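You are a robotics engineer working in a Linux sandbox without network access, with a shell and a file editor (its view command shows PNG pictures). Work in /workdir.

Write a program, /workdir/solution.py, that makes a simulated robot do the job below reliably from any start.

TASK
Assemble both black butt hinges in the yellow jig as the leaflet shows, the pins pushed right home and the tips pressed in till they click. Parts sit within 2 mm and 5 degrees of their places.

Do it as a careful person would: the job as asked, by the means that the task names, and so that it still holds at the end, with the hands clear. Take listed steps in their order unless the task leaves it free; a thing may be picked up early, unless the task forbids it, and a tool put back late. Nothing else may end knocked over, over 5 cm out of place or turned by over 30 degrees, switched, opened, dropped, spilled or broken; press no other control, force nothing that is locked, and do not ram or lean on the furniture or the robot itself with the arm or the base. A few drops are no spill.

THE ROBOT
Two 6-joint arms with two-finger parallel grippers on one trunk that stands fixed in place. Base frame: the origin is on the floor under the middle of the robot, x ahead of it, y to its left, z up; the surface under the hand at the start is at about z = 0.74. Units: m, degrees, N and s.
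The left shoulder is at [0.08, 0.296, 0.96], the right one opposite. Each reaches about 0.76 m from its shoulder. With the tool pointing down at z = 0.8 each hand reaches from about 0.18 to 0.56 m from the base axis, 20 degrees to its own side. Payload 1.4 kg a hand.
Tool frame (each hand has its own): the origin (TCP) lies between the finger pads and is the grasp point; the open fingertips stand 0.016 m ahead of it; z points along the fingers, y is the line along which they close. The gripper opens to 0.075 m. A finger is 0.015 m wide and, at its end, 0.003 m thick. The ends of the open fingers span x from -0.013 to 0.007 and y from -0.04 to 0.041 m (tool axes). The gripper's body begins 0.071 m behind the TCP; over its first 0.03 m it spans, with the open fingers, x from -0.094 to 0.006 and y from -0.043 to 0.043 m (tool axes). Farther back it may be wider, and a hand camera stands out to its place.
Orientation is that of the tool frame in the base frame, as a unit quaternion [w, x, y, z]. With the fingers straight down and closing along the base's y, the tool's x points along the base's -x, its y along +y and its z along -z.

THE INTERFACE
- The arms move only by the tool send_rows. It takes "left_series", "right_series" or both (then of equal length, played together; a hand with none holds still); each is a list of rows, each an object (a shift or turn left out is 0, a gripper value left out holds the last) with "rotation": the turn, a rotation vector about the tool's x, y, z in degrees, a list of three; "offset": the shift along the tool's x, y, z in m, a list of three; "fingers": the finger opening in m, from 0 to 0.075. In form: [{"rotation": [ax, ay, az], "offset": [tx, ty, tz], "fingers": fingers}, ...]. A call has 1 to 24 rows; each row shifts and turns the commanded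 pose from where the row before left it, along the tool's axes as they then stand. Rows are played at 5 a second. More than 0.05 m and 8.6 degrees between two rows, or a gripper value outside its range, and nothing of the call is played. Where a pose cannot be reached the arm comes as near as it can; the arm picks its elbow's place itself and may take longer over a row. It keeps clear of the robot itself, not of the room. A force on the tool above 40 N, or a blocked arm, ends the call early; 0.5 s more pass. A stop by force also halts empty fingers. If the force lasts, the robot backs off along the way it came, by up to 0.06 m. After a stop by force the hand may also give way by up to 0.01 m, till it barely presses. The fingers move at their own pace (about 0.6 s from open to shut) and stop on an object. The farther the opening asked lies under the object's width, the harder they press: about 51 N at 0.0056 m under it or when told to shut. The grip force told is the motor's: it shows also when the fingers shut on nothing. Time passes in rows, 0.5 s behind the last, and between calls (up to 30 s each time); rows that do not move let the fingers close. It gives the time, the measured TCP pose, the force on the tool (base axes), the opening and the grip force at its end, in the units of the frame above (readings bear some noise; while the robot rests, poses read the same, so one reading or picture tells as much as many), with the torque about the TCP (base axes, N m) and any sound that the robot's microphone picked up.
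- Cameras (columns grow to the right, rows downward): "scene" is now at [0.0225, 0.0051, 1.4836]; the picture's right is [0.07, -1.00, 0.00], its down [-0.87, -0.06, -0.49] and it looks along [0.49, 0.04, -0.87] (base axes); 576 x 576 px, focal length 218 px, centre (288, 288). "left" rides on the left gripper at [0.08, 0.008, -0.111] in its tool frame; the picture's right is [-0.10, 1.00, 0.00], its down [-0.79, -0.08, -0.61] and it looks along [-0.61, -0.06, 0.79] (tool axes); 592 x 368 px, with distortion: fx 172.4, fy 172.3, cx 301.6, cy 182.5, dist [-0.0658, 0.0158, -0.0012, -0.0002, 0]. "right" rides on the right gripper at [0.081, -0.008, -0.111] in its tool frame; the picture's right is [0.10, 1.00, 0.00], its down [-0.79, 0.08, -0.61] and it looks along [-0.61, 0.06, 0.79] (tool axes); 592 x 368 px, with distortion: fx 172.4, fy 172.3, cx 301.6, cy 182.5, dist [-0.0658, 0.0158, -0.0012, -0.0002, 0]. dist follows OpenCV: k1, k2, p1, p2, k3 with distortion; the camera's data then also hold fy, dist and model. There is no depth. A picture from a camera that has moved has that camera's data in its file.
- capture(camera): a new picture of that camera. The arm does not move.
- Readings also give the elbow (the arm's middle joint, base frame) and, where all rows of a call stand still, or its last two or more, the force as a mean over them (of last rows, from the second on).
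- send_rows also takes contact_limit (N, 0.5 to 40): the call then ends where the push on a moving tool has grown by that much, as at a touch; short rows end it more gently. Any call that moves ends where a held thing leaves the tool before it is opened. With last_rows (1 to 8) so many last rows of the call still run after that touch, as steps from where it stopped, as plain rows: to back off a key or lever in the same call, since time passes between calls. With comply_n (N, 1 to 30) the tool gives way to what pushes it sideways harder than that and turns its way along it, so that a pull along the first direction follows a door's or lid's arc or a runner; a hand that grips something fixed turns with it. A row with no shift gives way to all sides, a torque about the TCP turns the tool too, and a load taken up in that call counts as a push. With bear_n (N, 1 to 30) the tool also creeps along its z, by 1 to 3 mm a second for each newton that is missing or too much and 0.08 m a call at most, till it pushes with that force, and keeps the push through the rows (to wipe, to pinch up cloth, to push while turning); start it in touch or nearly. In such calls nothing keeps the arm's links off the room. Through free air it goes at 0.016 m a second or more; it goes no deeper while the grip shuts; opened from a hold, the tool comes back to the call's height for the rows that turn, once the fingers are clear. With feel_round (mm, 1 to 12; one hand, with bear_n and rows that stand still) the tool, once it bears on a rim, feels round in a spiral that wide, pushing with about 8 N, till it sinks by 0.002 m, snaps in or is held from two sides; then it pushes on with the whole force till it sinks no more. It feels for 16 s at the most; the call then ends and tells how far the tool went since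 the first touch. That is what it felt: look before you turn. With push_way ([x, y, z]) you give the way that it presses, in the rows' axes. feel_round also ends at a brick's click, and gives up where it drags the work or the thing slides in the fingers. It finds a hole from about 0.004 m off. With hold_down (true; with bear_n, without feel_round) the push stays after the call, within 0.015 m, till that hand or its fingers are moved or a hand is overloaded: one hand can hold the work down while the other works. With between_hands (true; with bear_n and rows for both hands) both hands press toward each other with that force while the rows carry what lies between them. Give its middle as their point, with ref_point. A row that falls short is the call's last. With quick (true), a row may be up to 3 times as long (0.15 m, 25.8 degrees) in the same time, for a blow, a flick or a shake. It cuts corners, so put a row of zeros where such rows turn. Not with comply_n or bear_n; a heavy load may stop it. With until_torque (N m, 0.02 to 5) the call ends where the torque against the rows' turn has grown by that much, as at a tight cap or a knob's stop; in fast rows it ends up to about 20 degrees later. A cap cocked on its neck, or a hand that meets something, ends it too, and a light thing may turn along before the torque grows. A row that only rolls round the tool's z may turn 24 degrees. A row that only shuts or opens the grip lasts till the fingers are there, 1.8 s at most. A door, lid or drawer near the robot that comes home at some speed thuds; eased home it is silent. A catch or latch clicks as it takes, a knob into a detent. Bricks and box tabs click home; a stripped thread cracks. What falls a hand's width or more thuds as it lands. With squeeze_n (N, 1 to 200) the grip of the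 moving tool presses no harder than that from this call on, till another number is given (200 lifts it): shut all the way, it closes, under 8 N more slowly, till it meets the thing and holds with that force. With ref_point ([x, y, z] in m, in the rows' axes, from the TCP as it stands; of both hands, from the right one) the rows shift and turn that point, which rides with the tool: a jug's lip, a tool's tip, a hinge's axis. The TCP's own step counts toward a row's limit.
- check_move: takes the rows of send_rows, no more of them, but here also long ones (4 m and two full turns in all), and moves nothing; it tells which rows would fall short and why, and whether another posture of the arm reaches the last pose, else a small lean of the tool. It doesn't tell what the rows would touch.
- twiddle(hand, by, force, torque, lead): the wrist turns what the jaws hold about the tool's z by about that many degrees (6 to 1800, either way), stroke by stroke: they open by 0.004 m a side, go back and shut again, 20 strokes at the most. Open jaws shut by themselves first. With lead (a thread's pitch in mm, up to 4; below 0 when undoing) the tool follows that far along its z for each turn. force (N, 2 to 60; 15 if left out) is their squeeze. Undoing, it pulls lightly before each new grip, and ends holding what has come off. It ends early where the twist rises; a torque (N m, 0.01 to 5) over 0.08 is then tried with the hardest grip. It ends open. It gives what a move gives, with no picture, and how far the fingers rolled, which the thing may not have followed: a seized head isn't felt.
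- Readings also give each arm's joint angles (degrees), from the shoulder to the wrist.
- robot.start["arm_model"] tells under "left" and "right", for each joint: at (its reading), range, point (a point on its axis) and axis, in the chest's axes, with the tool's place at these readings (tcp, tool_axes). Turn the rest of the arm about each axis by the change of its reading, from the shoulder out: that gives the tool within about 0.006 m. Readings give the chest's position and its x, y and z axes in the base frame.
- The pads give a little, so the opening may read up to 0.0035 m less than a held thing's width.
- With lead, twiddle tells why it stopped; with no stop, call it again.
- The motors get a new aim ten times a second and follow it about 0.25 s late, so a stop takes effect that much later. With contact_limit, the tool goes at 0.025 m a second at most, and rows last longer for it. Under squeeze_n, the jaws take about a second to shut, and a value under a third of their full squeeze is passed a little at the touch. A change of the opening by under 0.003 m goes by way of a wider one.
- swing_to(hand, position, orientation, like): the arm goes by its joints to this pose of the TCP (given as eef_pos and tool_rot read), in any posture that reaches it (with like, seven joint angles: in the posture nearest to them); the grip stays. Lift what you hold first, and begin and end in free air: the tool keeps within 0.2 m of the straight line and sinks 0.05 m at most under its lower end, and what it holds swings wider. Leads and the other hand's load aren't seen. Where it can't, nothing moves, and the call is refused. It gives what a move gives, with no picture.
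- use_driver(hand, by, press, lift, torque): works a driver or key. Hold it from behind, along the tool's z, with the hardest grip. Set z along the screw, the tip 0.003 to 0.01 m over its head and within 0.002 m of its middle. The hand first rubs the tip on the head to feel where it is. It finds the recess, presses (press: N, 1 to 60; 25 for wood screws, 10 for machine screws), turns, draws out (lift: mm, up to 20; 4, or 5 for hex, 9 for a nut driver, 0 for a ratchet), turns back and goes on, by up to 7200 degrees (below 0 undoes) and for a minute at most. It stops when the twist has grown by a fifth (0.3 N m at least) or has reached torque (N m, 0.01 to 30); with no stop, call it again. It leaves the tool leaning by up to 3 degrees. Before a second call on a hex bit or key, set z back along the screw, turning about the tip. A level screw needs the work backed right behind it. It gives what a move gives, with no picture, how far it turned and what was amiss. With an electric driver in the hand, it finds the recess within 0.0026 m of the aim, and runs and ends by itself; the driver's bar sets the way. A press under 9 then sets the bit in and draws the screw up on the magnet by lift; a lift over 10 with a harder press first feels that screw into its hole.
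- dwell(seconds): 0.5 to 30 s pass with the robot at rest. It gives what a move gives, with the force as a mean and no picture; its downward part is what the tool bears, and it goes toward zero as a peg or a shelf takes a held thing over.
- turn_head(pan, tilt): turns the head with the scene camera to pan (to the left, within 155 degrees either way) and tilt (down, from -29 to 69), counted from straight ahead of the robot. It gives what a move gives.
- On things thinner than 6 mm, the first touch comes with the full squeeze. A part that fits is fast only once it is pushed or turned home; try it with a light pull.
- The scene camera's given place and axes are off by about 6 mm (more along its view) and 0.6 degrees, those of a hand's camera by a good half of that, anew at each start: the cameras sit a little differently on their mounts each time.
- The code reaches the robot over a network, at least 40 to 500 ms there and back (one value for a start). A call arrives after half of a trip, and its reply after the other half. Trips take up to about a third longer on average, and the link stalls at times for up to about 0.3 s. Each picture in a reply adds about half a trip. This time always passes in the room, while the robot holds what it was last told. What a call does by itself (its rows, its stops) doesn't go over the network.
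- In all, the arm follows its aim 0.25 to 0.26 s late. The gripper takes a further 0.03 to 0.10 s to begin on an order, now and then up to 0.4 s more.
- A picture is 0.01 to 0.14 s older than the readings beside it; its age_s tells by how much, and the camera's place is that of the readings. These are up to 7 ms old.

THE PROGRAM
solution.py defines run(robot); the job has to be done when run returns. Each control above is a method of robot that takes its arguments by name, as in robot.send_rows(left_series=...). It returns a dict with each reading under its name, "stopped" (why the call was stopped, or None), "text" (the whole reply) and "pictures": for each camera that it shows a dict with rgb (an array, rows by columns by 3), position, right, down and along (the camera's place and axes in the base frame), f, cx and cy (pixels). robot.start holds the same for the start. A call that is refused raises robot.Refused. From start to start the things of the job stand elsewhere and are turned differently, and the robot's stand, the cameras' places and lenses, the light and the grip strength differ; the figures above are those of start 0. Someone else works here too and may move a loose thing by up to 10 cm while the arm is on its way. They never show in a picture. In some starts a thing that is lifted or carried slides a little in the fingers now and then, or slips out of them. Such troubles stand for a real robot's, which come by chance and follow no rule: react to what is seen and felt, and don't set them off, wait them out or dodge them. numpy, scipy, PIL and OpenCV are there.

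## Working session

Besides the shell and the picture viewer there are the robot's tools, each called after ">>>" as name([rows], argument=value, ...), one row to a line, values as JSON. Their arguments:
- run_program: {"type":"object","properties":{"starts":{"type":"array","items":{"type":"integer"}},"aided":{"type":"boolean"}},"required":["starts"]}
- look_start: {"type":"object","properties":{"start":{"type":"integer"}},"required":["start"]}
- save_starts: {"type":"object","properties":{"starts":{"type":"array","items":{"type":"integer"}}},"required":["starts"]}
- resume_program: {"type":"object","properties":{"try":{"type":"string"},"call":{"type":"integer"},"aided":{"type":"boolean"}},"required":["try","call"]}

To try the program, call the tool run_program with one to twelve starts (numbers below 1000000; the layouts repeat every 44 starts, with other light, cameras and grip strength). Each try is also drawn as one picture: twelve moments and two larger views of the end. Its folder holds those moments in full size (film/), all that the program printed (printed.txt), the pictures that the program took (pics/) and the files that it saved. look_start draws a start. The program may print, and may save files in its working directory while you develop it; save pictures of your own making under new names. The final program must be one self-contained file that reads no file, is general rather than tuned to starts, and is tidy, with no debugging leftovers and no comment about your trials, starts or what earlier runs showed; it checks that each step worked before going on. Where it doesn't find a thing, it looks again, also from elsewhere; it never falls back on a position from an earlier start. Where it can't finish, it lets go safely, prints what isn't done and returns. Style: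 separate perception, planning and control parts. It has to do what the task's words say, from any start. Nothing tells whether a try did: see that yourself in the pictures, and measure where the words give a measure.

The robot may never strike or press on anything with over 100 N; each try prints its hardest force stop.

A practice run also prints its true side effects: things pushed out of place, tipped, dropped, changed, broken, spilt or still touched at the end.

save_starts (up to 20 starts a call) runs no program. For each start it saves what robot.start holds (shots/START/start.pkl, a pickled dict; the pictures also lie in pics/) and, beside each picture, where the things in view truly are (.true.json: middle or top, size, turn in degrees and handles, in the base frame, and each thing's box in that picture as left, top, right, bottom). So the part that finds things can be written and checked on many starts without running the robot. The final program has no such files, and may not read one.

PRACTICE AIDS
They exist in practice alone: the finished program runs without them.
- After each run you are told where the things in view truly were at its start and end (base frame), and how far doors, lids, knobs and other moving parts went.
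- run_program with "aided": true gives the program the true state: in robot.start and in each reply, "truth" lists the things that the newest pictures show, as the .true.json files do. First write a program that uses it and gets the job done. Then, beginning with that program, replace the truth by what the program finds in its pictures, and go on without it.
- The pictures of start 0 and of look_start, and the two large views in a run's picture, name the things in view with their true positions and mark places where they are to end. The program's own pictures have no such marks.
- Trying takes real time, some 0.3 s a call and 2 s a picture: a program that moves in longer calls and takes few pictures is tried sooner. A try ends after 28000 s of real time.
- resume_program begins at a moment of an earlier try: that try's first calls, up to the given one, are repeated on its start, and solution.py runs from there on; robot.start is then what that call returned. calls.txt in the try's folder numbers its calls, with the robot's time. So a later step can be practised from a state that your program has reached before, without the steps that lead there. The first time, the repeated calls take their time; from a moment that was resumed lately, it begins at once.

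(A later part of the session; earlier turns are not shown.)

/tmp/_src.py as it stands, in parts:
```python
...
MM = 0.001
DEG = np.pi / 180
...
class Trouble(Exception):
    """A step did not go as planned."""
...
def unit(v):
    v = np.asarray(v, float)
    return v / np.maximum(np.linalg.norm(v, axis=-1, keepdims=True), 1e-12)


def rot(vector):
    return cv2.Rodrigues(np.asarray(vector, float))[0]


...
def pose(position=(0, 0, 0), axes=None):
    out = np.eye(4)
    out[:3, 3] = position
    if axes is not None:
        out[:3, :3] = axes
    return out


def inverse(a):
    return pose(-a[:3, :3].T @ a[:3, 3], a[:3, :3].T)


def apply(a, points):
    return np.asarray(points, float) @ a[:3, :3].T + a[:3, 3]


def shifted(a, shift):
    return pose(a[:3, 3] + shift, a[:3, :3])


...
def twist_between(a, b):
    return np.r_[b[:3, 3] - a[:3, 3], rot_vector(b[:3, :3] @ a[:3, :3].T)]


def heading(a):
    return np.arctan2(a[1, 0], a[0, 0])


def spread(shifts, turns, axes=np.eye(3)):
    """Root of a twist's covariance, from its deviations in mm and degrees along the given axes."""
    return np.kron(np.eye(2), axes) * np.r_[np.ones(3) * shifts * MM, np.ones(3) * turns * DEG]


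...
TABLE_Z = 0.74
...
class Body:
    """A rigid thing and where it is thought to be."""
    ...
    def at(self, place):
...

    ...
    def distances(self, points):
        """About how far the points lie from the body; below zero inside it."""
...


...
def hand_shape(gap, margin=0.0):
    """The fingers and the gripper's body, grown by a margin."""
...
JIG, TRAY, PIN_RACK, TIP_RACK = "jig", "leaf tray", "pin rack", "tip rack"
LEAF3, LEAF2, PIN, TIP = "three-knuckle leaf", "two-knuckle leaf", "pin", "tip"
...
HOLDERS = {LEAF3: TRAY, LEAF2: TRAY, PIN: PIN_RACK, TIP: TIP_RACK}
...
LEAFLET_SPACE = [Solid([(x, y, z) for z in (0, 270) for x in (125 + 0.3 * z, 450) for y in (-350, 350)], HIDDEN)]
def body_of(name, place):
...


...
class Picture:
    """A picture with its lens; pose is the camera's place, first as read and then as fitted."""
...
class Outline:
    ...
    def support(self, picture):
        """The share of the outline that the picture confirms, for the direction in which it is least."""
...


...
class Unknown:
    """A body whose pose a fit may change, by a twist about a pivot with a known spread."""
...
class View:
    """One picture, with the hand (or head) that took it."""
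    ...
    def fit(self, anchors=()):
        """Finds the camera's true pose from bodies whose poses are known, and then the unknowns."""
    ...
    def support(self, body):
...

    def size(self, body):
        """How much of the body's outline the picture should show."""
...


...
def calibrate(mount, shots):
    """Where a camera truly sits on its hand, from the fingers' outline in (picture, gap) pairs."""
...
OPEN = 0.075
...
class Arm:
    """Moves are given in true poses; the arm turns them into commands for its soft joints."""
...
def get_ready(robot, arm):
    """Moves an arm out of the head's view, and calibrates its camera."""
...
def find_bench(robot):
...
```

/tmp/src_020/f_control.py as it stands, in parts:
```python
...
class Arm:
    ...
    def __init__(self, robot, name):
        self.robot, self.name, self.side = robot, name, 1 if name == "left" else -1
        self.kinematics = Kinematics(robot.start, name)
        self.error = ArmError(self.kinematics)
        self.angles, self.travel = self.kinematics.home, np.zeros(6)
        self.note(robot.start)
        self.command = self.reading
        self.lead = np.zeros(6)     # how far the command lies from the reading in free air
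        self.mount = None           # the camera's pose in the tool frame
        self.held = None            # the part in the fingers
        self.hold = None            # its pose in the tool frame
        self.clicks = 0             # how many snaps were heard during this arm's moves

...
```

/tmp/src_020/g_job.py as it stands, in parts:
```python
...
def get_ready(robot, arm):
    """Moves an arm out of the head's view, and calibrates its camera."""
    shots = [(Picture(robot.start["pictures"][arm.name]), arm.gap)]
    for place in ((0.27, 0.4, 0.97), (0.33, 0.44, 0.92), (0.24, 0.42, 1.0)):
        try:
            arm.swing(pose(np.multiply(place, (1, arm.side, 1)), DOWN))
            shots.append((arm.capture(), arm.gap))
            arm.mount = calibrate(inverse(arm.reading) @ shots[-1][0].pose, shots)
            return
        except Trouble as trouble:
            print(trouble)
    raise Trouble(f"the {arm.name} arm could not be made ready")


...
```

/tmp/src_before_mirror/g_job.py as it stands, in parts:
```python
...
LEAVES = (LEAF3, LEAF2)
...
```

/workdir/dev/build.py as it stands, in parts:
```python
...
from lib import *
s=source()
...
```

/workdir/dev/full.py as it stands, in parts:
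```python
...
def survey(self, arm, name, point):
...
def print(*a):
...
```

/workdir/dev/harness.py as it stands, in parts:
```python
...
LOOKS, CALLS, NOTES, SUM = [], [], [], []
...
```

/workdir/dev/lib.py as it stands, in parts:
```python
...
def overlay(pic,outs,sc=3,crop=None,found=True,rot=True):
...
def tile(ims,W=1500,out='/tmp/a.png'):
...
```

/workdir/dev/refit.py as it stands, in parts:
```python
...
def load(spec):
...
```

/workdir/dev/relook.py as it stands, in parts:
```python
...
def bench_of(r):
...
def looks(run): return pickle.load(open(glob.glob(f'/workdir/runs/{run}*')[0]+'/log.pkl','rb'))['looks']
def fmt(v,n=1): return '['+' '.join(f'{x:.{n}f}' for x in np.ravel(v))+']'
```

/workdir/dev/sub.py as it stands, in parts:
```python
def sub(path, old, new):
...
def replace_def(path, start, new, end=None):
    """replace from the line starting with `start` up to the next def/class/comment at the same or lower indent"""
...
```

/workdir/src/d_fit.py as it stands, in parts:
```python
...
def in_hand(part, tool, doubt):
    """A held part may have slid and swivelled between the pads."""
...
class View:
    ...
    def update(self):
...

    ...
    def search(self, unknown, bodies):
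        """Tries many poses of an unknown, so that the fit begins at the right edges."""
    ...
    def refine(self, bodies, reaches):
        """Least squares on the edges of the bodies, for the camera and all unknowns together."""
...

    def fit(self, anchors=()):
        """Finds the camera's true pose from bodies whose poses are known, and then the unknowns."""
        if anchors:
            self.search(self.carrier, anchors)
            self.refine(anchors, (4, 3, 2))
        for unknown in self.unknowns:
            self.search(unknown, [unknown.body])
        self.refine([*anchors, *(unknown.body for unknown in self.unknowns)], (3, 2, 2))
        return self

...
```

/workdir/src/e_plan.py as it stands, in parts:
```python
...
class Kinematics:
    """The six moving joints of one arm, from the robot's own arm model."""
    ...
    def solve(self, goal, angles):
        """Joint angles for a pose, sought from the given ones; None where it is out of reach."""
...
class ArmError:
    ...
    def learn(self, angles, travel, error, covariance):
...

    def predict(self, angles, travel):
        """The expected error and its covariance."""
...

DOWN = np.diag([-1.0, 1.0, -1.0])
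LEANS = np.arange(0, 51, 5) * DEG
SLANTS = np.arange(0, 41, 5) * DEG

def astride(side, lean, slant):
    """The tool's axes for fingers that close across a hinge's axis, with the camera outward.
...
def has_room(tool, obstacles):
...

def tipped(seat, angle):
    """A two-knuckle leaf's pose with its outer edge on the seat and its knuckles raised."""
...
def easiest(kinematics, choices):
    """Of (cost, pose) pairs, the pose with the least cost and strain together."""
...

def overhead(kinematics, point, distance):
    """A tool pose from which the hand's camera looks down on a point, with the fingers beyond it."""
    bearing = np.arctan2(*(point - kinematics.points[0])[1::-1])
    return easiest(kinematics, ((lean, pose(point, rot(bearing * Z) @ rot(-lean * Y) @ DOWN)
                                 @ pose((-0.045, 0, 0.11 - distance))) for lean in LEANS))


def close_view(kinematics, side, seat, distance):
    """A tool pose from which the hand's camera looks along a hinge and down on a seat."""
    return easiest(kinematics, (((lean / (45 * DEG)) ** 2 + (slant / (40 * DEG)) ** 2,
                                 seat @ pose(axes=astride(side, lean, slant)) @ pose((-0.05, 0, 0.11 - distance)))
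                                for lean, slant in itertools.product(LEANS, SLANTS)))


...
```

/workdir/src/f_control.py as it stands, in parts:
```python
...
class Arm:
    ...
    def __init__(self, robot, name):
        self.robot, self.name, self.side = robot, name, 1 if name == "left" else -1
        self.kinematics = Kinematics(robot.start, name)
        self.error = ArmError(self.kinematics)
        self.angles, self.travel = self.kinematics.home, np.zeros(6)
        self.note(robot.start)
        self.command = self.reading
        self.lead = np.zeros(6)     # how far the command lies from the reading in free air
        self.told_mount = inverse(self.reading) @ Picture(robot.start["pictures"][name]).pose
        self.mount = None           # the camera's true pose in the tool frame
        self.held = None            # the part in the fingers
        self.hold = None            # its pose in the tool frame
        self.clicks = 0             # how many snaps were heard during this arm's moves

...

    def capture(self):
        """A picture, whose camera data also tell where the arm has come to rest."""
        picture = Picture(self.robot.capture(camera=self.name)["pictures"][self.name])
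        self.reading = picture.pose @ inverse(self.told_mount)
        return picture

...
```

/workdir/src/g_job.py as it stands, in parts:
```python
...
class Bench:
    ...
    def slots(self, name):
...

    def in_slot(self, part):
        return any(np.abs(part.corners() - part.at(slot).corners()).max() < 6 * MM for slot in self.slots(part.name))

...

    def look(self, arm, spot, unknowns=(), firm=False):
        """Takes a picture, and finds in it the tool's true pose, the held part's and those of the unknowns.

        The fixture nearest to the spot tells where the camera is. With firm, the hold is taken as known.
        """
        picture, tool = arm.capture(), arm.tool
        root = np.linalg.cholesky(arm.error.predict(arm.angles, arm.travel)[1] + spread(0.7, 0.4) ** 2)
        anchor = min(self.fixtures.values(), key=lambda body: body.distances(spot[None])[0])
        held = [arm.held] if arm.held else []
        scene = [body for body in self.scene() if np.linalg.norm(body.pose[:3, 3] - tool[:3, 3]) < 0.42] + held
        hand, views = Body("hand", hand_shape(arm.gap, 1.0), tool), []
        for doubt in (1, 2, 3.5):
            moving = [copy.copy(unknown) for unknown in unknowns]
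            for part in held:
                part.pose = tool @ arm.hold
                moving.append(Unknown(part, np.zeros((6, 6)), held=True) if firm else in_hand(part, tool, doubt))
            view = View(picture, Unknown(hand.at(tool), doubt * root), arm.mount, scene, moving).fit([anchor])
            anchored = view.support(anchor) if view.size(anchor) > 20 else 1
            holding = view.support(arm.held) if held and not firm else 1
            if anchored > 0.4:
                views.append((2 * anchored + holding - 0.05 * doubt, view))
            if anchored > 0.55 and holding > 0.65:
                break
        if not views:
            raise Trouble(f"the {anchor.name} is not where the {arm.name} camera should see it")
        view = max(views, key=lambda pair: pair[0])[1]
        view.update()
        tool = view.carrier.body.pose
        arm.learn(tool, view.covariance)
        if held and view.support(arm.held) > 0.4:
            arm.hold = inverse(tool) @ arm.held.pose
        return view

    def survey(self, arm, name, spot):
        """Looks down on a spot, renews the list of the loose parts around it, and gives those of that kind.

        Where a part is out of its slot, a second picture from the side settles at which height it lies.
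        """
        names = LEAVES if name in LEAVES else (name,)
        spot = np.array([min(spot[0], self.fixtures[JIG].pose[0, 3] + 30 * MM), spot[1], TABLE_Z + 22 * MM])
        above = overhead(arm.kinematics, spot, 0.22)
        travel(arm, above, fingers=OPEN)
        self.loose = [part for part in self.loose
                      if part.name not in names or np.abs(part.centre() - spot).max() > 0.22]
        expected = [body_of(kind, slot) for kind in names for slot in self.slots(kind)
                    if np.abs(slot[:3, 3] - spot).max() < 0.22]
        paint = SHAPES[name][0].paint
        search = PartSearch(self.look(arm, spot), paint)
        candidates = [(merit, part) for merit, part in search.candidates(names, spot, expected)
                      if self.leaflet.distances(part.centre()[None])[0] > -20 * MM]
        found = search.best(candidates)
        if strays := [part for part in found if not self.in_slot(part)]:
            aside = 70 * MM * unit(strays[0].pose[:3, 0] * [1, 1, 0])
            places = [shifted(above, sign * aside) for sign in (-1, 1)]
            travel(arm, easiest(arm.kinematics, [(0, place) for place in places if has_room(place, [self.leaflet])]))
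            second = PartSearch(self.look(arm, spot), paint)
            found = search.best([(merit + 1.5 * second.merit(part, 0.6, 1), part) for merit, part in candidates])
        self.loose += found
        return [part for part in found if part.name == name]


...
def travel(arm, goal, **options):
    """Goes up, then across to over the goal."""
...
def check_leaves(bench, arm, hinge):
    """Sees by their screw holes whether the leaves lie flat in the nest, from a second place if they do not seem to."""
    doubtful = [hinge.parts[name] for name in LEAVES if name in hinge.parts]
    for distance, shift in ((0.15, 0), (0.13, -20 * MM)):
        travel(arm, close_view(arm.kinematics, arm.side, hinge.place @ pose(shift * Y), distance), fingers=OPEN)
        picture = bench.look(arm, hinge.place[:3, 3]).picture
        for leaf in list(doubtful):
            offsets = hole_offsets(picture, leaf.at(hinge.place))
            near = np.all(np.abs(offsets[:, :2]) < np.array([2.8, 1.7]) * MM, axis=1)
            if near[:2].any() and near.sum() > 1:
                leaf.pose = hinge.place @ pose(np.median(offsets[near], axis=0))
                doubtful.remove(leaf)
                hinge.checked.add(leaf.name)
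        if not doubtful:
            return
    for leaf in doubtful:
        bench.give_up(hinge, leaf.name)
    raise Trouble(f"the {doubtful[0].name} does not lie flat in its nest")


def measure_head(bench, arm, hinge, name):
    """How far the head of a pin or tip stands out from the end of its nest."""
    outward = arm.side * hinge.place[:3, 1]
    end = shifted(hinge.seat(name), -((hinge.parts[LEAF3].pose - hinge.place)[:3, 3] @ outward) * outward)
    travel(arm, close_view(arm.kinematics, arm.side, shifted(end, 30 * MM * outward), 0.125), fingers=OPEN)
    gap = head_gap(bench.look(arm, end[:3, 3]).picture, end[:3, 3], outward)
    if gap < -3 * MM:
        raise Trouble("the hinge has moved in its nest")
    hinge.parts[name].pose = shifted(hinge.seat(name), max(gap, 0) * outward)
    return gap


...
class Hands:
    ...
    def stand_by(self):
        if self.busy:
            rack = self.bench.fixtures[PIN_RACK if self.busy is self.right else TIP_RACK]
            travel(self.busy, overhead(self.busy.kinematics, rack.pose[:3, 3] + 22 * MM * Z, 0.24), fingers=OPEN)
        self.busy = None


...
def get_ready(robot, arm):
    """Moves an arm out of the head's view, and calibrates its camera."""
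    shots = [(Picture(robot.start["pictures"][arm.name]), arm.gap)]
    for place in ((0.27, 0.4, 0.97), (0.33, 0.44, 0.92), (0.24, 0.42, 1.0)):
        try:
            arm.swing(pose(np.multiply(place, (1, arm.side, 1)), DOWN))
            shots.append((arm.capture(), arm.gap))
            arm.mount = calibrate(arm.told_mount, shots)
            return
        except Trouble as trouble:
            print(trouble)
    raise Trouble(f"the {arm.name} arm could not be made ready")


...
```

```bash
cd /workdir; python3 - <<'E'
import sys; sys.path.insert(0,'dev')
from sub import *
sub('src/f_control.py','''        self.told_mount = inverse(self.reading) @ Picture(robot.start["pictures"][name]).pose
        self.mount = None           # the camera's true pose in the tool frame
''','''        self.mount = None           # the camera's pose in the tool frame
''')
replace_def('src/f_control.py','    def capture(self','''
    def capture(self):
        return Picture(self.robot.capture(camera=self.name)["pictures"][self.name])
''')
sub('src/g_job.py','arm.mount = calibrate(arm.told_mount, shots)','arm.mount = calibrate(inverse(arm.reading) @ shots[-1][0].pose, shots)')
E
sed 's/ tilt90 z\[[^]]*\]//g; s/ [0-9.]*s$//; s/surprise[^]]*]//' runs/022_start17/notes.txt | cut -c1-250 | sed -n '25,32p;40,72p'; python3 dev/show.py 022_start17 2.2 12 13 -n -c 150,0,480,170
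```

```text
   holes thr [0.4 -0.4] - - -
>> far hinge, three-knuckle leaf: the three-knuckle leaf does not lie flat in its nest
=== three-knuckle leaf c94 t=115.2
L14 c96 survey l  sup 0.75/961
L15 c98 survey l  sup 0.73/641
   see three-knuckle leaf [607.9 -108.2 771.0] yaw 3.0 tilt 2.9 False  TRUE[75 0 30] err[-7.6 6.1 4.1]
   plan (s40 l44>44) [1] grip [-7.3 5.7 7.6] strain 0.6 0.7
L16 c101 take l  sup 0.74/810 0.68/55 moved[6.3 -1.6 -1.6 -0.4 -0.0 -2.5] injig[-0.9 3.4 2.8 1.3 2.3 0.4] TRUE[75 0 30] err[-1.3 3.6 2.5]
L21 c152 survey l  sup 0.75/207
L22 c154 survey l  sup 0.72/191
   see three-knuckle leaf [585.3 253.1 761.2] yaw 0.4 tilt 0.0 True  TRUE[47 367 24] err[-1.4 0.4 0.5]
   see three-knuckle leaf [592.0 121.4 761.2] yaw 0.2 tilt 0.0 True  TRUE[53 236 24] err[-1.0 -0.3 0.5]
   plan (s40 l44>44) [1] grip [-7.3 5.7 7.6] strain 0.0 0.8
L23 c156 take l  sup 0.99/239 0.71/81 moved[0.3 0.9 -0.0 0.0 0.0 0.1] TRUE[53 236 24] err[-0.7 0.6 0.5]
L24 c158 take l  sup 0.83/96 0.69/68 moved[-0.1 0.0 -0.0 -0.0 0.0 0.1] TRUE[53 236 24] err[-0.8 0.7 0.5]
L25 c162 take l  sup 0.94/105 0.64/56 moved[-0.0 -1.4 0.0 0.0 0.0 -0.1] TRUE[53 236 24] err[-0.8 -0.7 0.5]
L26 c170 take l  sup 0.99/233 0.85/61 slid[-1.0 -1.9 0.8 -0.1 1.1 -0.1] TRUE[52 235 59] err[-0.4 0.3 -0.3]
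L27 c175 approaches l  sup 0.83/938 0.83/59 slid[0.0 -0.5 -0.1 -0.0 0.2 -0.1] injig[4.7 5.4 33.1 -0.2 -0.3 -0.7] TRUE[79 6 64] err[0.3 -0.9 -0.3]
L28 c178 approaches l  sup 0.81/887 0.89/60 slid[0.1 -0.2 -0.1 -0.0 -0.0 -0.1] injig[1.5 2.5 18.5 0.1 -0.2 -0.4] TRUE[76 4 50] err[0.1 -1.6 -0.9]
L29 c180 approaches l  sup 0.79/833 0.94/48 slid[0.1 -0.2 -0.0 -0.0 0.1 -0.1] injig[1.2 2.3 15.2 0.9 -0.2 -0.4] TRUE[76 4 47] err[-0.2 -1.8 -1.3]
   feed False c184-192 short 1.9 till 0.5 miss [1.2 -1.8 1.9 -0.4 -0.6 -0.3] F [0.0 -0.9 -0.1] lead [3 1 3 -0 -1 0]
L30 c200 check_leaves l  sup 0.79/814
   holes thr - - [1.4 -0.8] -
L31 c205 check_leaves l  sup 0.51/933
   holes thr [0.1 -0.6] [0.4 -1.1] - -
=== two-knuckle leaf c205 t=251.1
L32 c207 survey l  sup 0.92/209
   see two-knuckle leaf [507.8 252.1 761.1] yaw -0.1 tilt 0.0 True  TRUE[-36 367 24] err[0.2 -0.4 0.5]
   see two-knuckle leaf [508.3 118.0 761.1] yaw 0.3 tilt 0.0 True  TRUE[-36 233 24] err[0.3 -0.5 0.5]
   plan (s40 l8>36) [1] grip [-1.9 26.0 13.7] strain 0.0 0.8
L33 c209 take l  sup 0.97/292 0.63/53 moved[0.1 -0.8 -0.0 0.0 0.0 0.1] TRUE[-36 233 24] err[0.4 -1.3 0.5]
L34 c211 take l  sup 0.96/279 0.74/43 moved[-0.1 0.3 0.0 0.0 0.0 -0.1] TRUE[-36 233 24] err[0.3 -0.9 0.5]
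L35 c214 take l  sup 0.69/282 0.67/40 moved[-0.3 -0.3 0.0 0.0 0.0 0.1] TRUE[-36 233 24] err[0.0 -1.3 0.5]
L36 c225 take l  sup 0.98/243 0.93/34 slid[0.1 -2.6 1.5 0.3 -0.1 -0.4] TRUE[-37 231 54] err[0.7 1.5 0.6]
L37 c228 approaches l  sup 0.82/769 0.89/31 slid[0.2 -0.5 -0.3 -0.0 0.6 -0.1] injig[-3.6 5.8 40.8 0.2 -27.1 -0.2] TRUE[38 4 64] err[0.4 1.9 0.7]
L38 c230 approaches l  sup 0.80/804 0.90/30 slid[0.1 -0.3 -0.1 -0.1 0.3 -0.0] injig[-3.9 2.5 35.4 0.1 -27.3 -0.1] TRUE[38 1 58] err[0.1 1.6 1.2]
L39 c232 approaches l  sup 0.81/787 0.92/26 slid[0.0 -0.1 -0.1 -0.0 0.2 0.0] injig[-3.5 1.9 31.7 0.2 -27.9 0.2] TRUE[38 1 54] err[0.6 0.8 1.4]
L40 c234 approaches l  sup 0.84/788 0.87/27 slid[-0.1 0.1 0.1 -0.0 -0.2 0.1] injig[-4.6 0.6 30.7 0.1 -28.1 0.2] TRUE[37 -1 53] err[0.5 1.6 1.3]
   feed False c235-242 short 6.0 till 0.5 miss [1.2 -1.4 6.0 -0.5 -0.7 -0.1] F [-0.5 0.5 1.1] lead [-1 -2 -6 -0 0 -1]
   sway True [3.4 1.9 2.4]F[2 -2 -0] [2.1 -0.4 2.5]F[0 -0 0]
   feed False c244-248 short 1.1 till 0.5 miss [2.7 -0.4 1.1 -0.4 -0.9 0.1] F [-1.5 2.0 2.6] lead [-4 -3 -12 0 1 -1]
```

View /tmp/a.png

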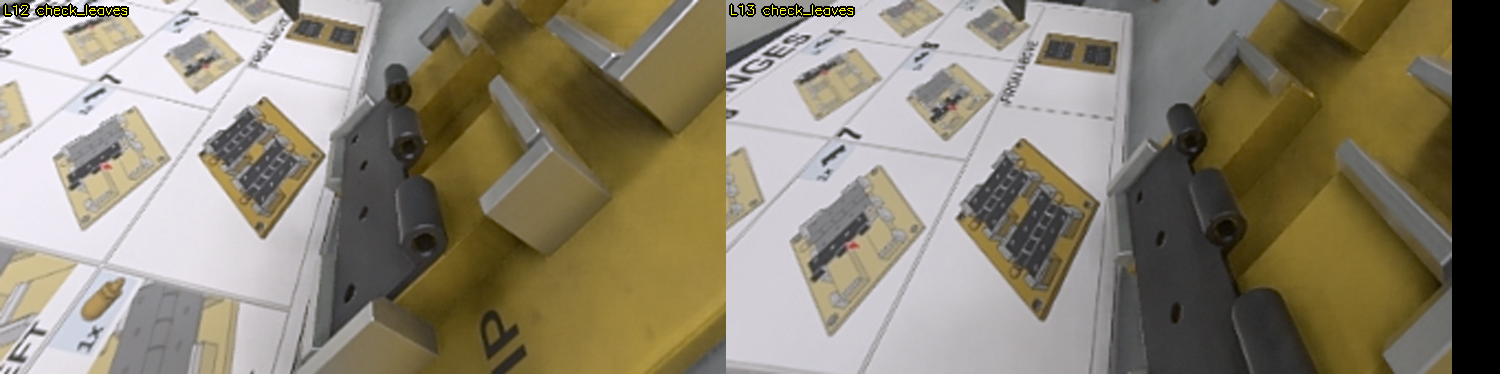

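```bash
cd /workdir; cat > dev/t_first.py <<'E'
import sys; sys.path.insert(0,'/workdir/dev')
from relook import *
r=looks('022_start25')[0]; b=bench_of(r); p=Picture(r['shot']); tool=r['tool0']
root=np.linalg.cholesky(r['cov']+spread(0.7,0.4)**2); print(fmt(np.sqrt(np.diag(r['cov']))*U))
hand=Body('hand',hand_shape(r['gap'],1.),tool); ims=[]
for names in ([TRAY],[JIG],[JIG,TRAY],list(b.fixtures)):
    for doubt in (1,2):
        A=[b.fixtures[n] for n in names]
        v=View(p,Unknown(hand.at(tool),doubt*root),r['mount'],list(b.fixtures.values()),[]).fit(A)
        print(names,doubt,fmt(twist_between(tool,v.carrier.body.pose)*U),' '.join(f'{v.support(a):.2f}/{v.size(a):.0f}' for a in A),f'{np.linalg.norm(v.carrier.steps)*doubt:.1f}')
tile([overlay(p,list(v.outlines.values()),2,(0,0,592,220))])
print({k:fmt(x.pose[:3,3]*1000)+f'{heading(x.pose)/DEG:.1f}' for k,x in b.fixtures.items()})
E
python3 dev/t_first.py
```

```text
[12.9 14.4 12.6 2.4 2.7 3.3]
['leaf tray'] 1 [-1.6 -0.8 7.2 -1.1 -3.8 -1.7] 0.43/196 2.4
['leaf tray'] 2 [-1.7 -0.3 7.0 -1.2 -3.8 -1.7] 0.43/194 2.4
['jig'] 1 [-3.9 2.6 5.6 -1.8 -3.9 -1.4] 0.71/652 2.9
['jig'] 2 [-3.6 2.6 5.6 -1.8 -3.8 -1.5] 0.72/654 2.8
['jig', 'leaf tray'] 1 [-1.1 1.8 6.4 -1.7 -3.7 -1.9] 0.71/656 0.43/197 2.5
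['jig', 'leaf tray'] 2 [-1.2 1.8 6.4 -1.7 -3.7 -1.9] 0.71/657 0.43/197 2.5
['jig', 'leaf tray', 'pin rack', 'tip rack'] 1 [-1.2 1.5 6.7 -1.6 -3.7 -1.9] 0.71/658 0.43/197 0.69/48 0.40/0 2.5
['jig', 'leaf tray', 'pin rack', 'tip rack'] 2 [-1.3 1.5 6.7 -1.6 -3.7 -1.9] 0.71/658 0.43/197 0.69/48 0.40/0 2.5
{'jig': '[546.4 -67.6 740.0]-0.5', 'leaf tray': '[555.6 230.9 740.0]-0.7', 'pin rack': '[546.7 -393.8 740.0]-0.5', 'tip rack': '[415.3 172.7 740.0]-1.0'}
```

View /tmp/a.png

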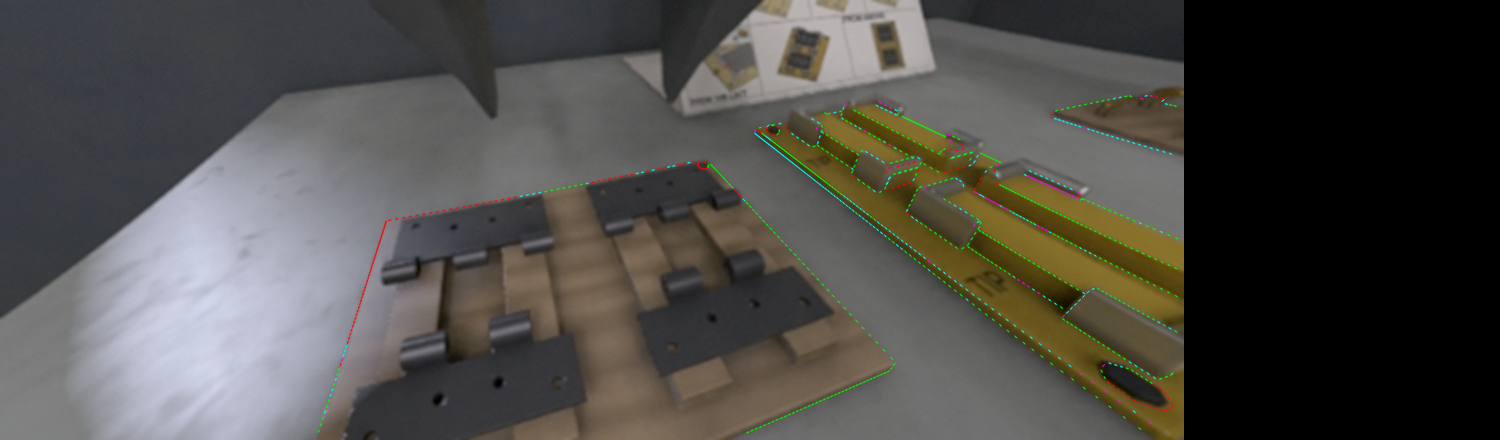

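```bash
cd /workdir; python3 - <<'E'
import sys; sys.path.insert(0,'dev')
from sub import *
replace_def('src/d_fit.py','    def fit(self','''
    def register(self, bodies):
        """Finds the camera's pose from bodies whose poses are known; tells how well the picture agrees."""
        self.search(self.carrier, bodies)
        self.refine(bodies, (4, 3, 2))
        sizes = [self.size(body) for body in bodies]
        return np.average([self.support(body) for body in bodies], weights=sizes) if sum(sizes) > 20 else 1

    def fit(self, anchors=()):
        """Finds the unknowns, and refines the camera's pose on the anchors."""
        for unknown in self.unknowns:
            self.search(unknown, [unknown.body])
        self.refine([*anchors, *(unknown.body for unknown in self.unknowns)], (3, 2, 2))
        return self
''')
replace_def('src/g_job.py','    def look(self','''
    def look(self, arm, spot, unknowns=(), firm=False):
        """Takes a picture, and finds in it the tool's true pose, the held part's and those of the unknowns.

        The fixture nearest to the spot tells where the camera is; where that is very much in
        doubt, the others help. With firm, the hold is taken as known.
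        """
        picture, tool = arm.capture(), arm.tool
        root = np.linalg.cholesky(arm.error.predict(arm.angles, arm.travel)[1] + spread(0.7, 0.4) ** 2)
        anchor = min(self.fixtures.values(), key=lambda body: body.distances(spot[None])[0])
        held = [arm.held] if arm.held else []
        scene = [body for body in self.scene() if np.linalg.norm(body.pose[:3, 3] - tool[:3, 3]) < 0.45] + held
        hand, views = Body("hand", hand_shape(arm.gap, 1.0), tool), []
        for doubt in (1, 2, 3.5):
            moving = [copy.copy(unknown) for unknown in unknowns]
            for part in held:
                part.pose = tool @ arm.hold
                moving.append(Unknown(part, np.zeros((6, 6)), held=True) if firm else in_hand(part, tool, doubt))
            view = View(picture, Unknown(hand.at(tool), doubt * root), arm.mount, scene, moving)
            wide = doubt * np.linalg.norm(root[:3]) > 10 * MM
            agreement = view.register([body for body in self.fixtures.values() if body is anchor or wide and body in scene])
            view.fit([anchor])
            agreement = max(agreement, view.support(anchor))
            holding = view.support(arm.held) if held and not firm else 1
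            if agreement > 0.35:
                views.append((2 * agreement + holding - 0.05 * doubt - 0.01 * np.sum((doubt * view.carrier.steps) ** 2), view))
            if agreement > 0.55 and holding > 0.65:
                break
        if not views:
            raise Trouble(f"the {anchor.name} is not where the {arm.name} camera should see it")
        view = max(views, key=lambda pair: pair[0])[1]
        view.update()
        tool = view.carrier.body.pose
        arm.learn(tool, view.covariance)
        if held and view.support(arm.held) > 0.4:
            arm.hold = inverse(tool) @ arm.held.pose
        return view
''')
replace_def('src/e_plan.py','def overhead(','''
def viewpoint(kinematics, side, point, distance, wide=False):
    """A tool pose from which the hand's camera looks down on a point, as steeply as the reach allows.

    The camera stands beside the hand, and sees the hinges end on; for a wide view it may also
    stand on the robot's side of the hand, and then sees far to the left and right.
    """
    bearing = rot(np.arctan2(*(point - kinematics.points[0])[1::-1]) * Z)
    stances = [(wide + (aside / (50 * DEG)) ** 2, astride(side, lean, 0), -side * np.tan(aside))
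               for lean in LEANS for aside in np.array([0, 15, 30, 40]) * DEG if aside <= lean]
    stances += [(0, rot(-lean * Y) @ DOWN, 0) for lean in LEANS if wide]
    choices = []
    for cost, axes, aside in stances:
        ray = bearing @ axes @ unit((-0.2, aside, 1))
        choices.append((cost + (np.arccos(-ray[2]) / (35 * DEG)) ** 2,
                        pose(point - distance * ray, bearing @ axes) @ pose(-CAMERA)))
    return easiest(kinematics, choices)
''')
replace_def('src/e_plan.py','def close_view(','')
sub('src/e_plan.py','DOWN = np.diag([-1.0, 1.0, -1.0])\n','DOWN = np.diag([-1.0, 1.0, -1.0])\nCAMERA = np.array([80, 0, -111]) * MM       # about where a hand\'s camera sits, in the tool frame\n')
sub('src/g_job.py','''        spot = np.array([min(spot[0], self.fixtures[JIG].pose[0, 3] + 30 * MM), spot[1], TABLE_Z + 22 * MM])
        above = overhead(arm.kinematics, spot, 0.22)
''','''        spot = np.array([min(spot[0], self.fixtures[JIG].pose[0, 3] + 60 * MM), spot[1], TABLE_Z + 22 * MM])
        above = viewpoint(arm.kinematics, arm.side, spot, 0.22, wide=True)
''')
sub('src/g_job.py','''        expected = [body_of(kind, slot) for kind in names for slot in self.slots(kind)
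                    if np.abs(slot[:3, 3] - spot).max() < 0.22]
''','''        expected = [body_of(kind, place) for kind in names for place in self.slots(kind) + self.open_seats(kind)
                    if np.abs(place[:3, 3] - spot).max() < 0.22]
''')
sub('src/g_job.py','''    def in_slot(self, part):''','''    def open_seats(self, name):
        """The poses in which a leaf may have come to lie in a nest."""
        seats = [hinge.place for hinge in self.hinges if name in LEAVES and name not in hinge.parts]
        return seats + [tipped(seat, 19 * DEG) for seat in seats if name == LEAF2]

    def in_slot(self, part):''')
sub('src/g_job.py','''        travel(arm, close_view(arm.kinematics, arm.side, hinge.place @ pose(shift * Y), distance), fingers=OPEN)''',
'''        travel(arm, viewpoint(arm.kinematics, arm.side, apply(hinge.place, shift * Y), distance), fingers=OPEN)''')
sub('src/g_job.py','((0.15, 0), (0.13, -20 * MM))','((0.16, 20 * MM), (0.14, 0))')
sub('src/g_job.py','''close_view(arm.kinematics, arm.side, shifted(end, 30 * MM * outward), 0.125)''','''viewpoint(arm.kinematics, arm.side, end[:3, 3] + 10 * MM * outward, 0.13)''')
sub('src/g_job.py','''overhead(self.busy.kinematics, rack.pose[:3, 3] + 22 * MM * Z, 0.24)''','''viewpoint(self.busy.kinematics, self.busy.side, rack.pose[:3, 3], 0.26, wide=True)''')
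E
grep -n "\.fit(\|overhead\|close_view" src/*.py | cut -c1-170
cat > dev/t_view.py <<'E'
import sys; sys.path.insert(0,'/workdir/dev')
from relook import *
s=pickle.load(open('/workdir/shots/0/start.pkl','rb')); K={n:Kinematics(s,n) for n in ('left','right')}
for dx,dy in ((0,0),(.1,-.15),(.1,.05),(-.05,-.15),(-.05,.05)):
    j=np.array([.45+dx,.03+dy,.74]); out=[]
    for nm,arm,pt,d,wide in (('far','left',(55,20,30),.16,0),('near','left',(-65,20,30),.16,0),('ftip','left',(55,60,30),.13,0),('fpin','right',(55,-60,30),.13,0),('npin','right',(-65,-60,30),.13,0),('tray','left',(5,300,22),.22,1),('tips','left',(-135,240,22),.22,1),('pins','right',(5,-331,22),.22,1),('Sfar','left',(55,0,22),.22,1)):
        k=K[arm]; k.wrist_error=np.array([-.015,.008*(1 if arm=='left' else -1),0]); p=j+np.array(pt)*MM
        T=viewpoint(k,1 if arm=='left' else -1,p,d,wide); cam=apply(T,CAMERA); q=k.solve(shifted(T,-k.wrist_error),np.radians([0,35,80,45,90,0]))
        low=apply(T,np.concatenate([x.corners for x in hand_shape(OPEN)[:4]]))[:,2].min()
        out.append(f'{nm} cam{fmt((cam-p)*1000,0)} e{q[2]/DEG:.0f} r{q[5]/DEG:.0f} z{(low-.74)*1000:.0f}'+('' if has_room(T,[Body('l',LEAFLET_SPACE,pose(j))]) else ' LEAFLET'))
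    print((dx,dy),' | '.join(out))
E
python3 dev/t_view.py
```

```text
src/d_fit.py:129:        return View(self.picture, steady, self.mount, self.scene[:-1] + [body], [lying(body, shift, turn)]).fit()
src/d_fit.py:288:            view = View(picture, head, pose(), [*fixtures.values(), body], [lying(body, 6, 3)]).fit()
src/g_job.py:91:            view.fit([anchor])
(0, 0) far cam[3 33 156] e64 r-80 z53 | near cam[19 25 157] e82 r-78 z60 | ftip cam[-9 33 126] e68 r-78 z23 | fpin cam[-6 -33 126] e71 r-80 z24 | npin cam[16 -20 127] e79 r-78 z30 | tray cam[-62 -5 211] e64 r1 z113 | tips cam[-43 5 216] e104 r1 z111 | pins cam[-62 0 211] e65 r1 z113 | Sfar cam[-111 68 177] e63 r-0 z115
(0.1, -0.15) far cam[-78 96 101] e67 r-84 z18 | near cam[-18 59 148] e65 r-82 z50 | ftip cam[-61 71 90] e58 r-83 z2 | fpin cam[-27 -31 123] e63 r-80 z23 | npin cam[7 -25 127] e70 r-77 z30 | tray cam[-127 31 177] e69 r0 z115 | tips cam[-55 28 211] e62 r0 z113 | pins cam[-125 38 177] e67 r1 z115 | Sfar cam[-73 109 177] e62 r-85 z86
(0.1, 0.05) far cam[-40 47 148] e66 r-81 z50 | near cam[1 34 156] e67 r-79 z56 | ftip cam[-35 36 120] e68 r-81 z23 | fpin cam[-51 -58 105] e65 r-83 z22 | npin cam[-3 -33 126] e65 r-80 z24 | tray cam[-129 -21 177] e73 r1 z115 | tips cam[-43 -2 216] e70 r1 z111 | pins cam[-130 -13 177] e74 r1 z115 | Sfar cam[-53 66 203] e69 r-82 z98
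(-0.05, -0.15) far cam[-7 50 152] e64 r-81 z52 | near cam[10 40 155] e73 r-80 z52 | ftip cam[0 33 126] e65 r-80 z24 | fpin cam[7 -24 127] e82 r-77 z30 | npin cam[10 -23 127] e117 r-73 z30 | tray cam[-41 14 216] e64 r0 z111 | tips cam[-32 28 216] e99 r-1 z111 | pins cam[-57 25 211] e75 r2 z113 | Sfar cam[-20 82 203] e75 r-83 z98
(-0.05, 0.05) far cam[14 28 157] e68 r-79 z60 | near cam[18 25 157] e105 r-76 z60 | ftip cam[10 24 127] e77 r-77 z30 | fpin cam[7 -26 127] e66 r-80 z24 | npin cam[19 -17 127] e80 r-78 z30 | tray cam[-42 -10 216] e71 r1 z111 | tips cam[-43 -4 216] e118 r2 z111 | pins cam[-43 -6 216] e72 r1 z111 | Sfar cam[-85 47 197] e65 r-0 z116
```

```bash
cd /workdir; python3 - <<'E'
import sys; sys.path.insert(0,'dev')
from sub import *
sub('src/e_plan.py','''    stances = [(wide + (aside / (50 * DEG)) ** 2, astride(side, lean, 0), -side * np.tan(aside))
               for lean in LEANS for aside in np.array([0, 15, 30, 40]) * DEG if aside <= lean]''','''    stances = [(wide + (aside / (60 * DEG)) ** 2, astride(side, lean, 0), -side * np.tan(aside))
               for lean in np.arange(0, 66, 5) * DEG for aside in np.array([0, 15, 30, 42]) * DEG if aside <= lean]''')
sub('src/e_plan.py','(np.arccos(-ray[2]) / (35 * DEG)) ** 2','(np.arccos(-ray[2]) / (30 * DEG)) ** 2')
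E
sed -i 's/for dx,dy in ((0,0),(.1,-.15),(.1,.05),(-.05,-.15),(-.05,.05))/for dx,dy in ((0,0),(.1,-.15),(.1,-.1),(.1,.05))/' dev/t_view.py; python3 dev/t_view.py
```

```text
(0, 0) far cam[3 33 156] e64 r-80 z53 | near cam[19 25 157] e82 r-78 z60 | ftip cam[0 27 127] e73 r-79 z24 | fpin cam[-6 -33 126] e71 r-80 z24 | npin cam[16 -20 127] e79 r-78 z30 | tray cam[-62 -5 211] e64 r1 z113 | tips cam[-43 5 216] e104 r1 z111 | pins cam[-62 0 211] e65 r1 z113 | Sfar cam[-10 55 213] e71 r-81 z103
(0.1, -0.15) far cam[-57 76 129] e61 r-86 z69 | near cam[-11 48 152] e68 r-83 z64 | ftip cam[-49 59 105] e63 r-86 z45 | fpin cam[-17 -26 126] e67 r-81 z33 | npin cam[7 -25 127] e70 r-77 z30 | tray cam[-27 49 213] e76 r-80 z103 | tips cam[-55 28 211] e62 r0 z113 | pins cam[-48 -29 213] e74 r-80 z103 | Sfar cam[-63 96 188] e60 r-86 z111
(0.1, -0.1) far cam[-52 66 137] e66 r-85 z68 | near cam[-12 49 152] e69 r-81 z52 | ftip cam[-34 41 118] e64 r-85 z58 | fpin cam[-25 -31 124] e70 r-82 z35 | npin cam[-1 -28 127] e73 r-78 z27 | tray cam[-13 44 215] e66 r-80 z104 | tips cam[-58 21 211] e72 r0 z113 | pins cam[-27 -37 215] e65 r-80 z104 | Sfar cam[-55 83 196] e62 r-85 z113
(0.1, 0.05) far cam[-29 40 152] e69 r-82 z64 | near cam[1 34 156] e67 r-79 z56 | ftip cam[-26 31 124] e72 r-82 z35 | fpin cam[-34 -42 118] e62 r-85 z58 | npin cam[-3 -33 126] e65 r-80 z24 | tray cam[-25 38 215] e67 r-80 z104 | tips cam[-43 -2 216] e70 r1 z111 | pins cam[-15 -43 215] e68 r-80 z104 | Sfar cam[-38 56 209] e69 r-83 z113
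```

```bash
cd /workdir; sed -i 's/stances = \[(wide + (aside/stances = [(1.8 * wide + (aside/' src/e_plan.py; python3 dev/t_view.py | tr '|' '\n' | grep -E "tray|pins|Sfar" | tr '\n' '|'; cat > dev/x8.py <<'E'
@guarded
def _go(robot):
    arms = [Arm(robot, name) for name in ("left", "right")]
    for arm in arms: get_ready(robot, arm)
    bench = find_bench(robot); out = []
    for arm, name in ((arms[0], LEAF3), (arms[1], PIN)):
        bench.survey(arm, name, bench.fixtures[HOLDERS[name]].pose[:3, 3])
        l = LOOKS[-1]['line']; out.append(l[l.index('surprise') + 8:l.index(' sup') + 14])
    for b in bench.loose: out.append(b.name[:3] + ('' if bench.in_slot(b) else '*'))
    _print(' '.join(out))
_print = print
def say(*a): NOTES.append(' '.join(map(str, a)))
def run(robot): _go(robot)
E
python3 dev/build.py dev/full.py
```

```text
 tray cam[-62 -5 211] e64 r1 z113 | pins cam[-62 0 211] e65 r1 z113 | Sfar cam[-111 68 177] e63 r-0 z115| tray cam[-127 31 177] e69 r0 z115 | pins cam[-125 38 177] e67 r1 z115 | Sfar cam[-63 96 188] e60 r-86 z111| tray cam[-129 18 177] e73 r1 z115 | pins cam[-128 26 177] e72 r1 z115 | Sfar cam[-55 83 196] e62 r-85 z113| tray cam[-129 -21 177] e73 r1 z115 | pins cam[-114 -11 188] e59 r1 z116 | Sfar cam[-38 56 209] e69 r-83 z113|98813
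```

>>> run_program(starts=[25], aided=true)

```text
start 25: the program ran to its end; ended at 578 s after 459 calls; force stops 0; side effects: none; picture: runs/023_start25/film.png
truly, at the start (base frame, m): three-knuckle leaf middle [0.597, 0.297, 0.764], turned 8.0 degrees; two-knuckle leaf middle [0.514, 0.297, 0.764], turned 179.0 degrees; button-head pin middle [0.531, -0.402, 0.764], turned 10.0 degrees; three-knuckle leaf middle [0.597, 0.163, 0.764], turned 8.0 degrees; two-knuckle leaf middle [0.514, 0.163, 0.764], turned 179.0 degrees; button-head pin middle [0.579, -0.402, 0.764], turned 10.0 degrees; button tip middle [0.415, 0.196, 0.763], turned 90.0 degrees; button tip middle [0.415, 0.14, 0.763], turned 90.0 degrees
truly, at the end (base frame, m): three-knuckle leaf middle [0.504, -0.07, 0.77], turned -14.0 degrees; two-knuckle leaf middle [0.47, -0.07, 0.77], turned -179.0 degrees; button-head pin middle [0.605, -0.083, 0.77], turned 1.0 degrees; three-knuckle leaf middle [0.624, -0.07, 0.77], turned 6.0 degrees; two-knuckle leaf middle [0.59, -0.07, 0.77], turned -178.0 degrees; button-head pin middle [0.485, -0.083, 0.77], turned 180.0 degrees; button tip middle [0.484, -0.015, 0.77], turned 171.0 degrees; button tip middle [0.604, -0.015, 0.77], turned 178.0 degrees; leaflet middle [0.819, -0.137, 0.873], turned -89.0 degrees
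|3 |2 (s40 l8>28) 16! sway+ 5! |p P g0.3 |t snap9 P g-0.6 |3 |2 (s25 l4>12) 8! sway+ |p P g0.0 |t snap9 P g-0.8 |t g-0.9 |t g-1.1 |p g0.9 |p g0.5 <Both hinges are assembled.> calls=459 t=577.6
```

```bash
cd /workdir; cat > dev/nt.sh <<'E'
#!/bin/bash
# usage: nt.sh run 'sed range' [width]
sed 's/ tilt90 z\[[^]]*\]//g; s/ [0-9.]*s$//; s/surprise[^]]*]//; s/three-knuckle leaf/3k/g; s/two-knuckle leaf/2k/g; s/approaches/appr/; s/\.0 / /g' /workdir/runs/$1*/notes.txt | sed -n "$2" | cut -c1-${3:-240}
E
chmod +x dev/nt.sh; dev/nt.sh 023 '/=== 2k/,/=== pin/p' 420 | grep -v "survey\|see "
```

```text
=== 2k c42 t=56.2
   plan (s40 l8>28) [1] grip [-1.9 26 13.7] strain 0 0.5
L11 c47 take l  sup 0.97/293 0.78/55 moved[0.1 -2 -0 0 0 -0.1] TRUE[-36 233 24] err[2.1 -3.5 0.5]
L12 c50 take l  sup 0.91/286 0.83/44 moved[-0.1 0.3 -0 0 0 0.0] TRUE[-36 233 24] err[2 -3.1 0.5]
L13 c53 take l  sup 0.70/277 0.71/43 moved[-0.2 -0.5 0 0 0 -0.1] TRUE[-36 233 24] err[1.8 -3.6 0.5]
L14 c64 take l  sup 0.98/260 0.81/38 slid[0.1 -0.3 -0.3 0.5 -0.4 -0.2] TRUE[-36 234 55] err[2.7 -1.6 -0.1] tilt89 z[0.787, 0.802]
L15 c67 appr l  sup 0.83/802 0.89/33 slid[-0 -0.1 -0 -0.1 0.3 -0.1] injig[-5.2 3 38.5 0.8 -18.8 0.0] TRUE[36 3 64] err[-0.1 0 0.2]
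L16 c69 appr l  sup 0.82/815 0.92/26 slid[-0.1 0.5 0.1 0.1 -0.1 0.1] injig[-5 0.8 33 0.4 -19.7 0.1] TRUE[36 0 58] err[0.2 0.8 0.6]
L17 c75 appr l  sup 0.80/809 0.81/31 slid[0.1 -0.3 -0.2 -0.2 0.7 -0.0] injig[-4.8 -1.1 24.7 -0.1 -19.1 -0.2] TRUE[36 -1 50] err[0.4 -0 0.4]
L18 c80 appr l  sup 0.81/827 0.92/28 slid[-0 -0.3 -0 0.1 -0.3 -0.0] injig[-3.1 -0.4 27.6 0.2 -20.3 0.1] TRUE[38 0 53] err[0.2 -0.4 0.0]
   feed False c80-83 short 16 till 0.5 miss [1.8 -0.4 16 -0.3 -0.6 -0.1] F [-0.4 0.6 -1.0] lead [4 -3 4 -1 -1 -0]
   sway True [2.1 2.7 12.7]F[0 -1 -2] [1.5 0.8 12.9]F[1 -1 -1]
   feed False c85-91 short 4.5 till 0.5 miss [1.6 -0.5 4.5 -0.2 -0.3 0.1] F [-2.2 1.7 0.9] lead [3 -3 -3 -1 -1 -0]
L19 c96 appr l  sup 0.82/814 0.92/31 slid[0 0 -0.1 0.1 0.3 0.2] injig[-4.5 0.8 38.4 0.2 -19.8 0.3] TRUE[36 1 64] err[0.7 -0.3 -0.0]
L20 c101 appr l  sup 0.82/815 0.88/25 slid[-0 0.2 0.1 0 0.1 0.1] injig[-5 0 31 0.1 -19.8 -0.2] TRUE[36 0 56] err[0.2 0.1 0.6]
L21 c104 appr l  sup 0.80/813 0.77/30 slid[0.1 -0.1 -0.1 -0.1 0.3 0.0] injig[-4.1 0.5 27.6 -0.2 -19.7 -0.0] TRUE[37 0 53] err[0.1 0.5 0.1] tilt91 z[0.779, 0.807]
   feed True c104-112 short 0.2 till 0.5 miss [1.2 -0.8 0.2 -0.4 -0.3 -0.1] F [0.3 -0.4 -0.5] lead [3 -1 -1 -0 -1 -0]
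L22 c118 check_leaves l  sup 0.56/771
   holes thr [-0.7 -0.4] [-1 -0.3] [-0.5 -0.4] [-1.1 0.1]
   holes two [-0.2 -0.1] [-0 -0.1] [0 -0.3] [-0.5 0.0]
=== pin c118 t=142.3
=== 2k c270 t=334.6
   plan (s25 l4>12) [1] grip [-1 23 14.1] strain 0 0.0
L54 c274 take l  sup 0.75/169 0.70/68 moved[-0 0.6 -0 0 0 -0.2] TRUE[-36 367 24] err[2.4 -1 0.5]
L55 c277 take l  sup 0.89/166 0.72/58 moved[-0.1 -0.1 -0 0 0 -0.3] TRUE[-36 367 24] err[2.3 -1 0.5]
L56 c283 take l  sup 0.93/170 0.78/58 moved[-0.1 0.1 -0 0 0 -0.0] TRUE[-36 367 24] err[2.2 -0.9 0.5]
L57 c294 take l  sup 0.72/160 0.86/45 slid[0.1 -0.2 0.6 0.2 0.6 -0.0] TRUE[-38 367 55] err[2.1 -0.8 0.4]
L58 c296 appr l  sup 0.78/607 0.94/27 slid[-0.1 -0.5 -0.1 0.3 -0.8 -0.2] injig[-1.2 3.4 36.1 1.1 -8.9 -0.0] TRUE[-81 5 65] err[0.4 -1.5 -0.7]
L59 c299 appr l  sup 0.79/638 0.83/26 slid[-0.1 0.2 0.2 0.1 -0.4 0.0] injig[-2.9 2.1 25.3 0.6 -8.6 0.1] TRUE[-82 3 54] err[-0.4 -0.9 -0.4] tilt91 z[0.784, 0.804]
L60 c302 appr l  sup 0.79/652 0.87/30 slid[0.1 0.3 -0 -0.2 0.5 -0.0] injig[-4.1 0.4 20 0.1 -7.4 -0.1] TRUE[-84 1 49] err[0.4 -0.6 -0.4] tilt91 z[0.779, 0.799]
L61 c307 appr l  sup 0.76/659 0.82/35 slid[-0.2 0.2 0.1 0 0.8 -0.2] injig[-2.2 1 18.8 0.2 -7.2 0.2] TRUE[-82 1 47] err[0.3 -0.1 0.5] tilt91 z[0.777, 0.797]
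L62 c312 appr l  sup 0.77/663 0.82/34 slid[-0.1 0.6 0.2 -0.1 1 -0.2] injig[-3.2 0.1 19.9 -0.1 -6.9 -0.4] TRUE[-83 0 48] err[0.3 0.2 0.6] tilt91 z[0.778, 0.798]
   feed False c314-320 short 8.3 till 0.5 miss [0.8 -0.7 8.3 -0.3 -0.3 -0.1] F [-0.8 0.9 0.7] lead [3 -3 -3 -0 -0 0]
   sway True [2 0.6 8.1]F[-2 1 1] [2.6 1.8 8.4]F[2 -0 1] [2 4.4 7.2]F[2 -4 0] [1.9 4.7 6.0]F[-0 -2 0] [1.7 1 4.8]F[2 -1 -1]
   feed False c325-330 short 0.6 till 0.5 miss [0.9 0.2 0.6 -0 -0.3 0.1] F [-3 4.1 1.8] lead [2 -4 -9 -0 -0 -0]
L63 c335 check_leaves l  sup 0.76/604
   holes thr [-0.4 -0.5] [-0.8 -0.1] [-0.3 -0.3] -
   holes two [-0.1 -0.5] [-0.2 -0.5] [0 -0.6] -
=== pin c335 t=412.1
```

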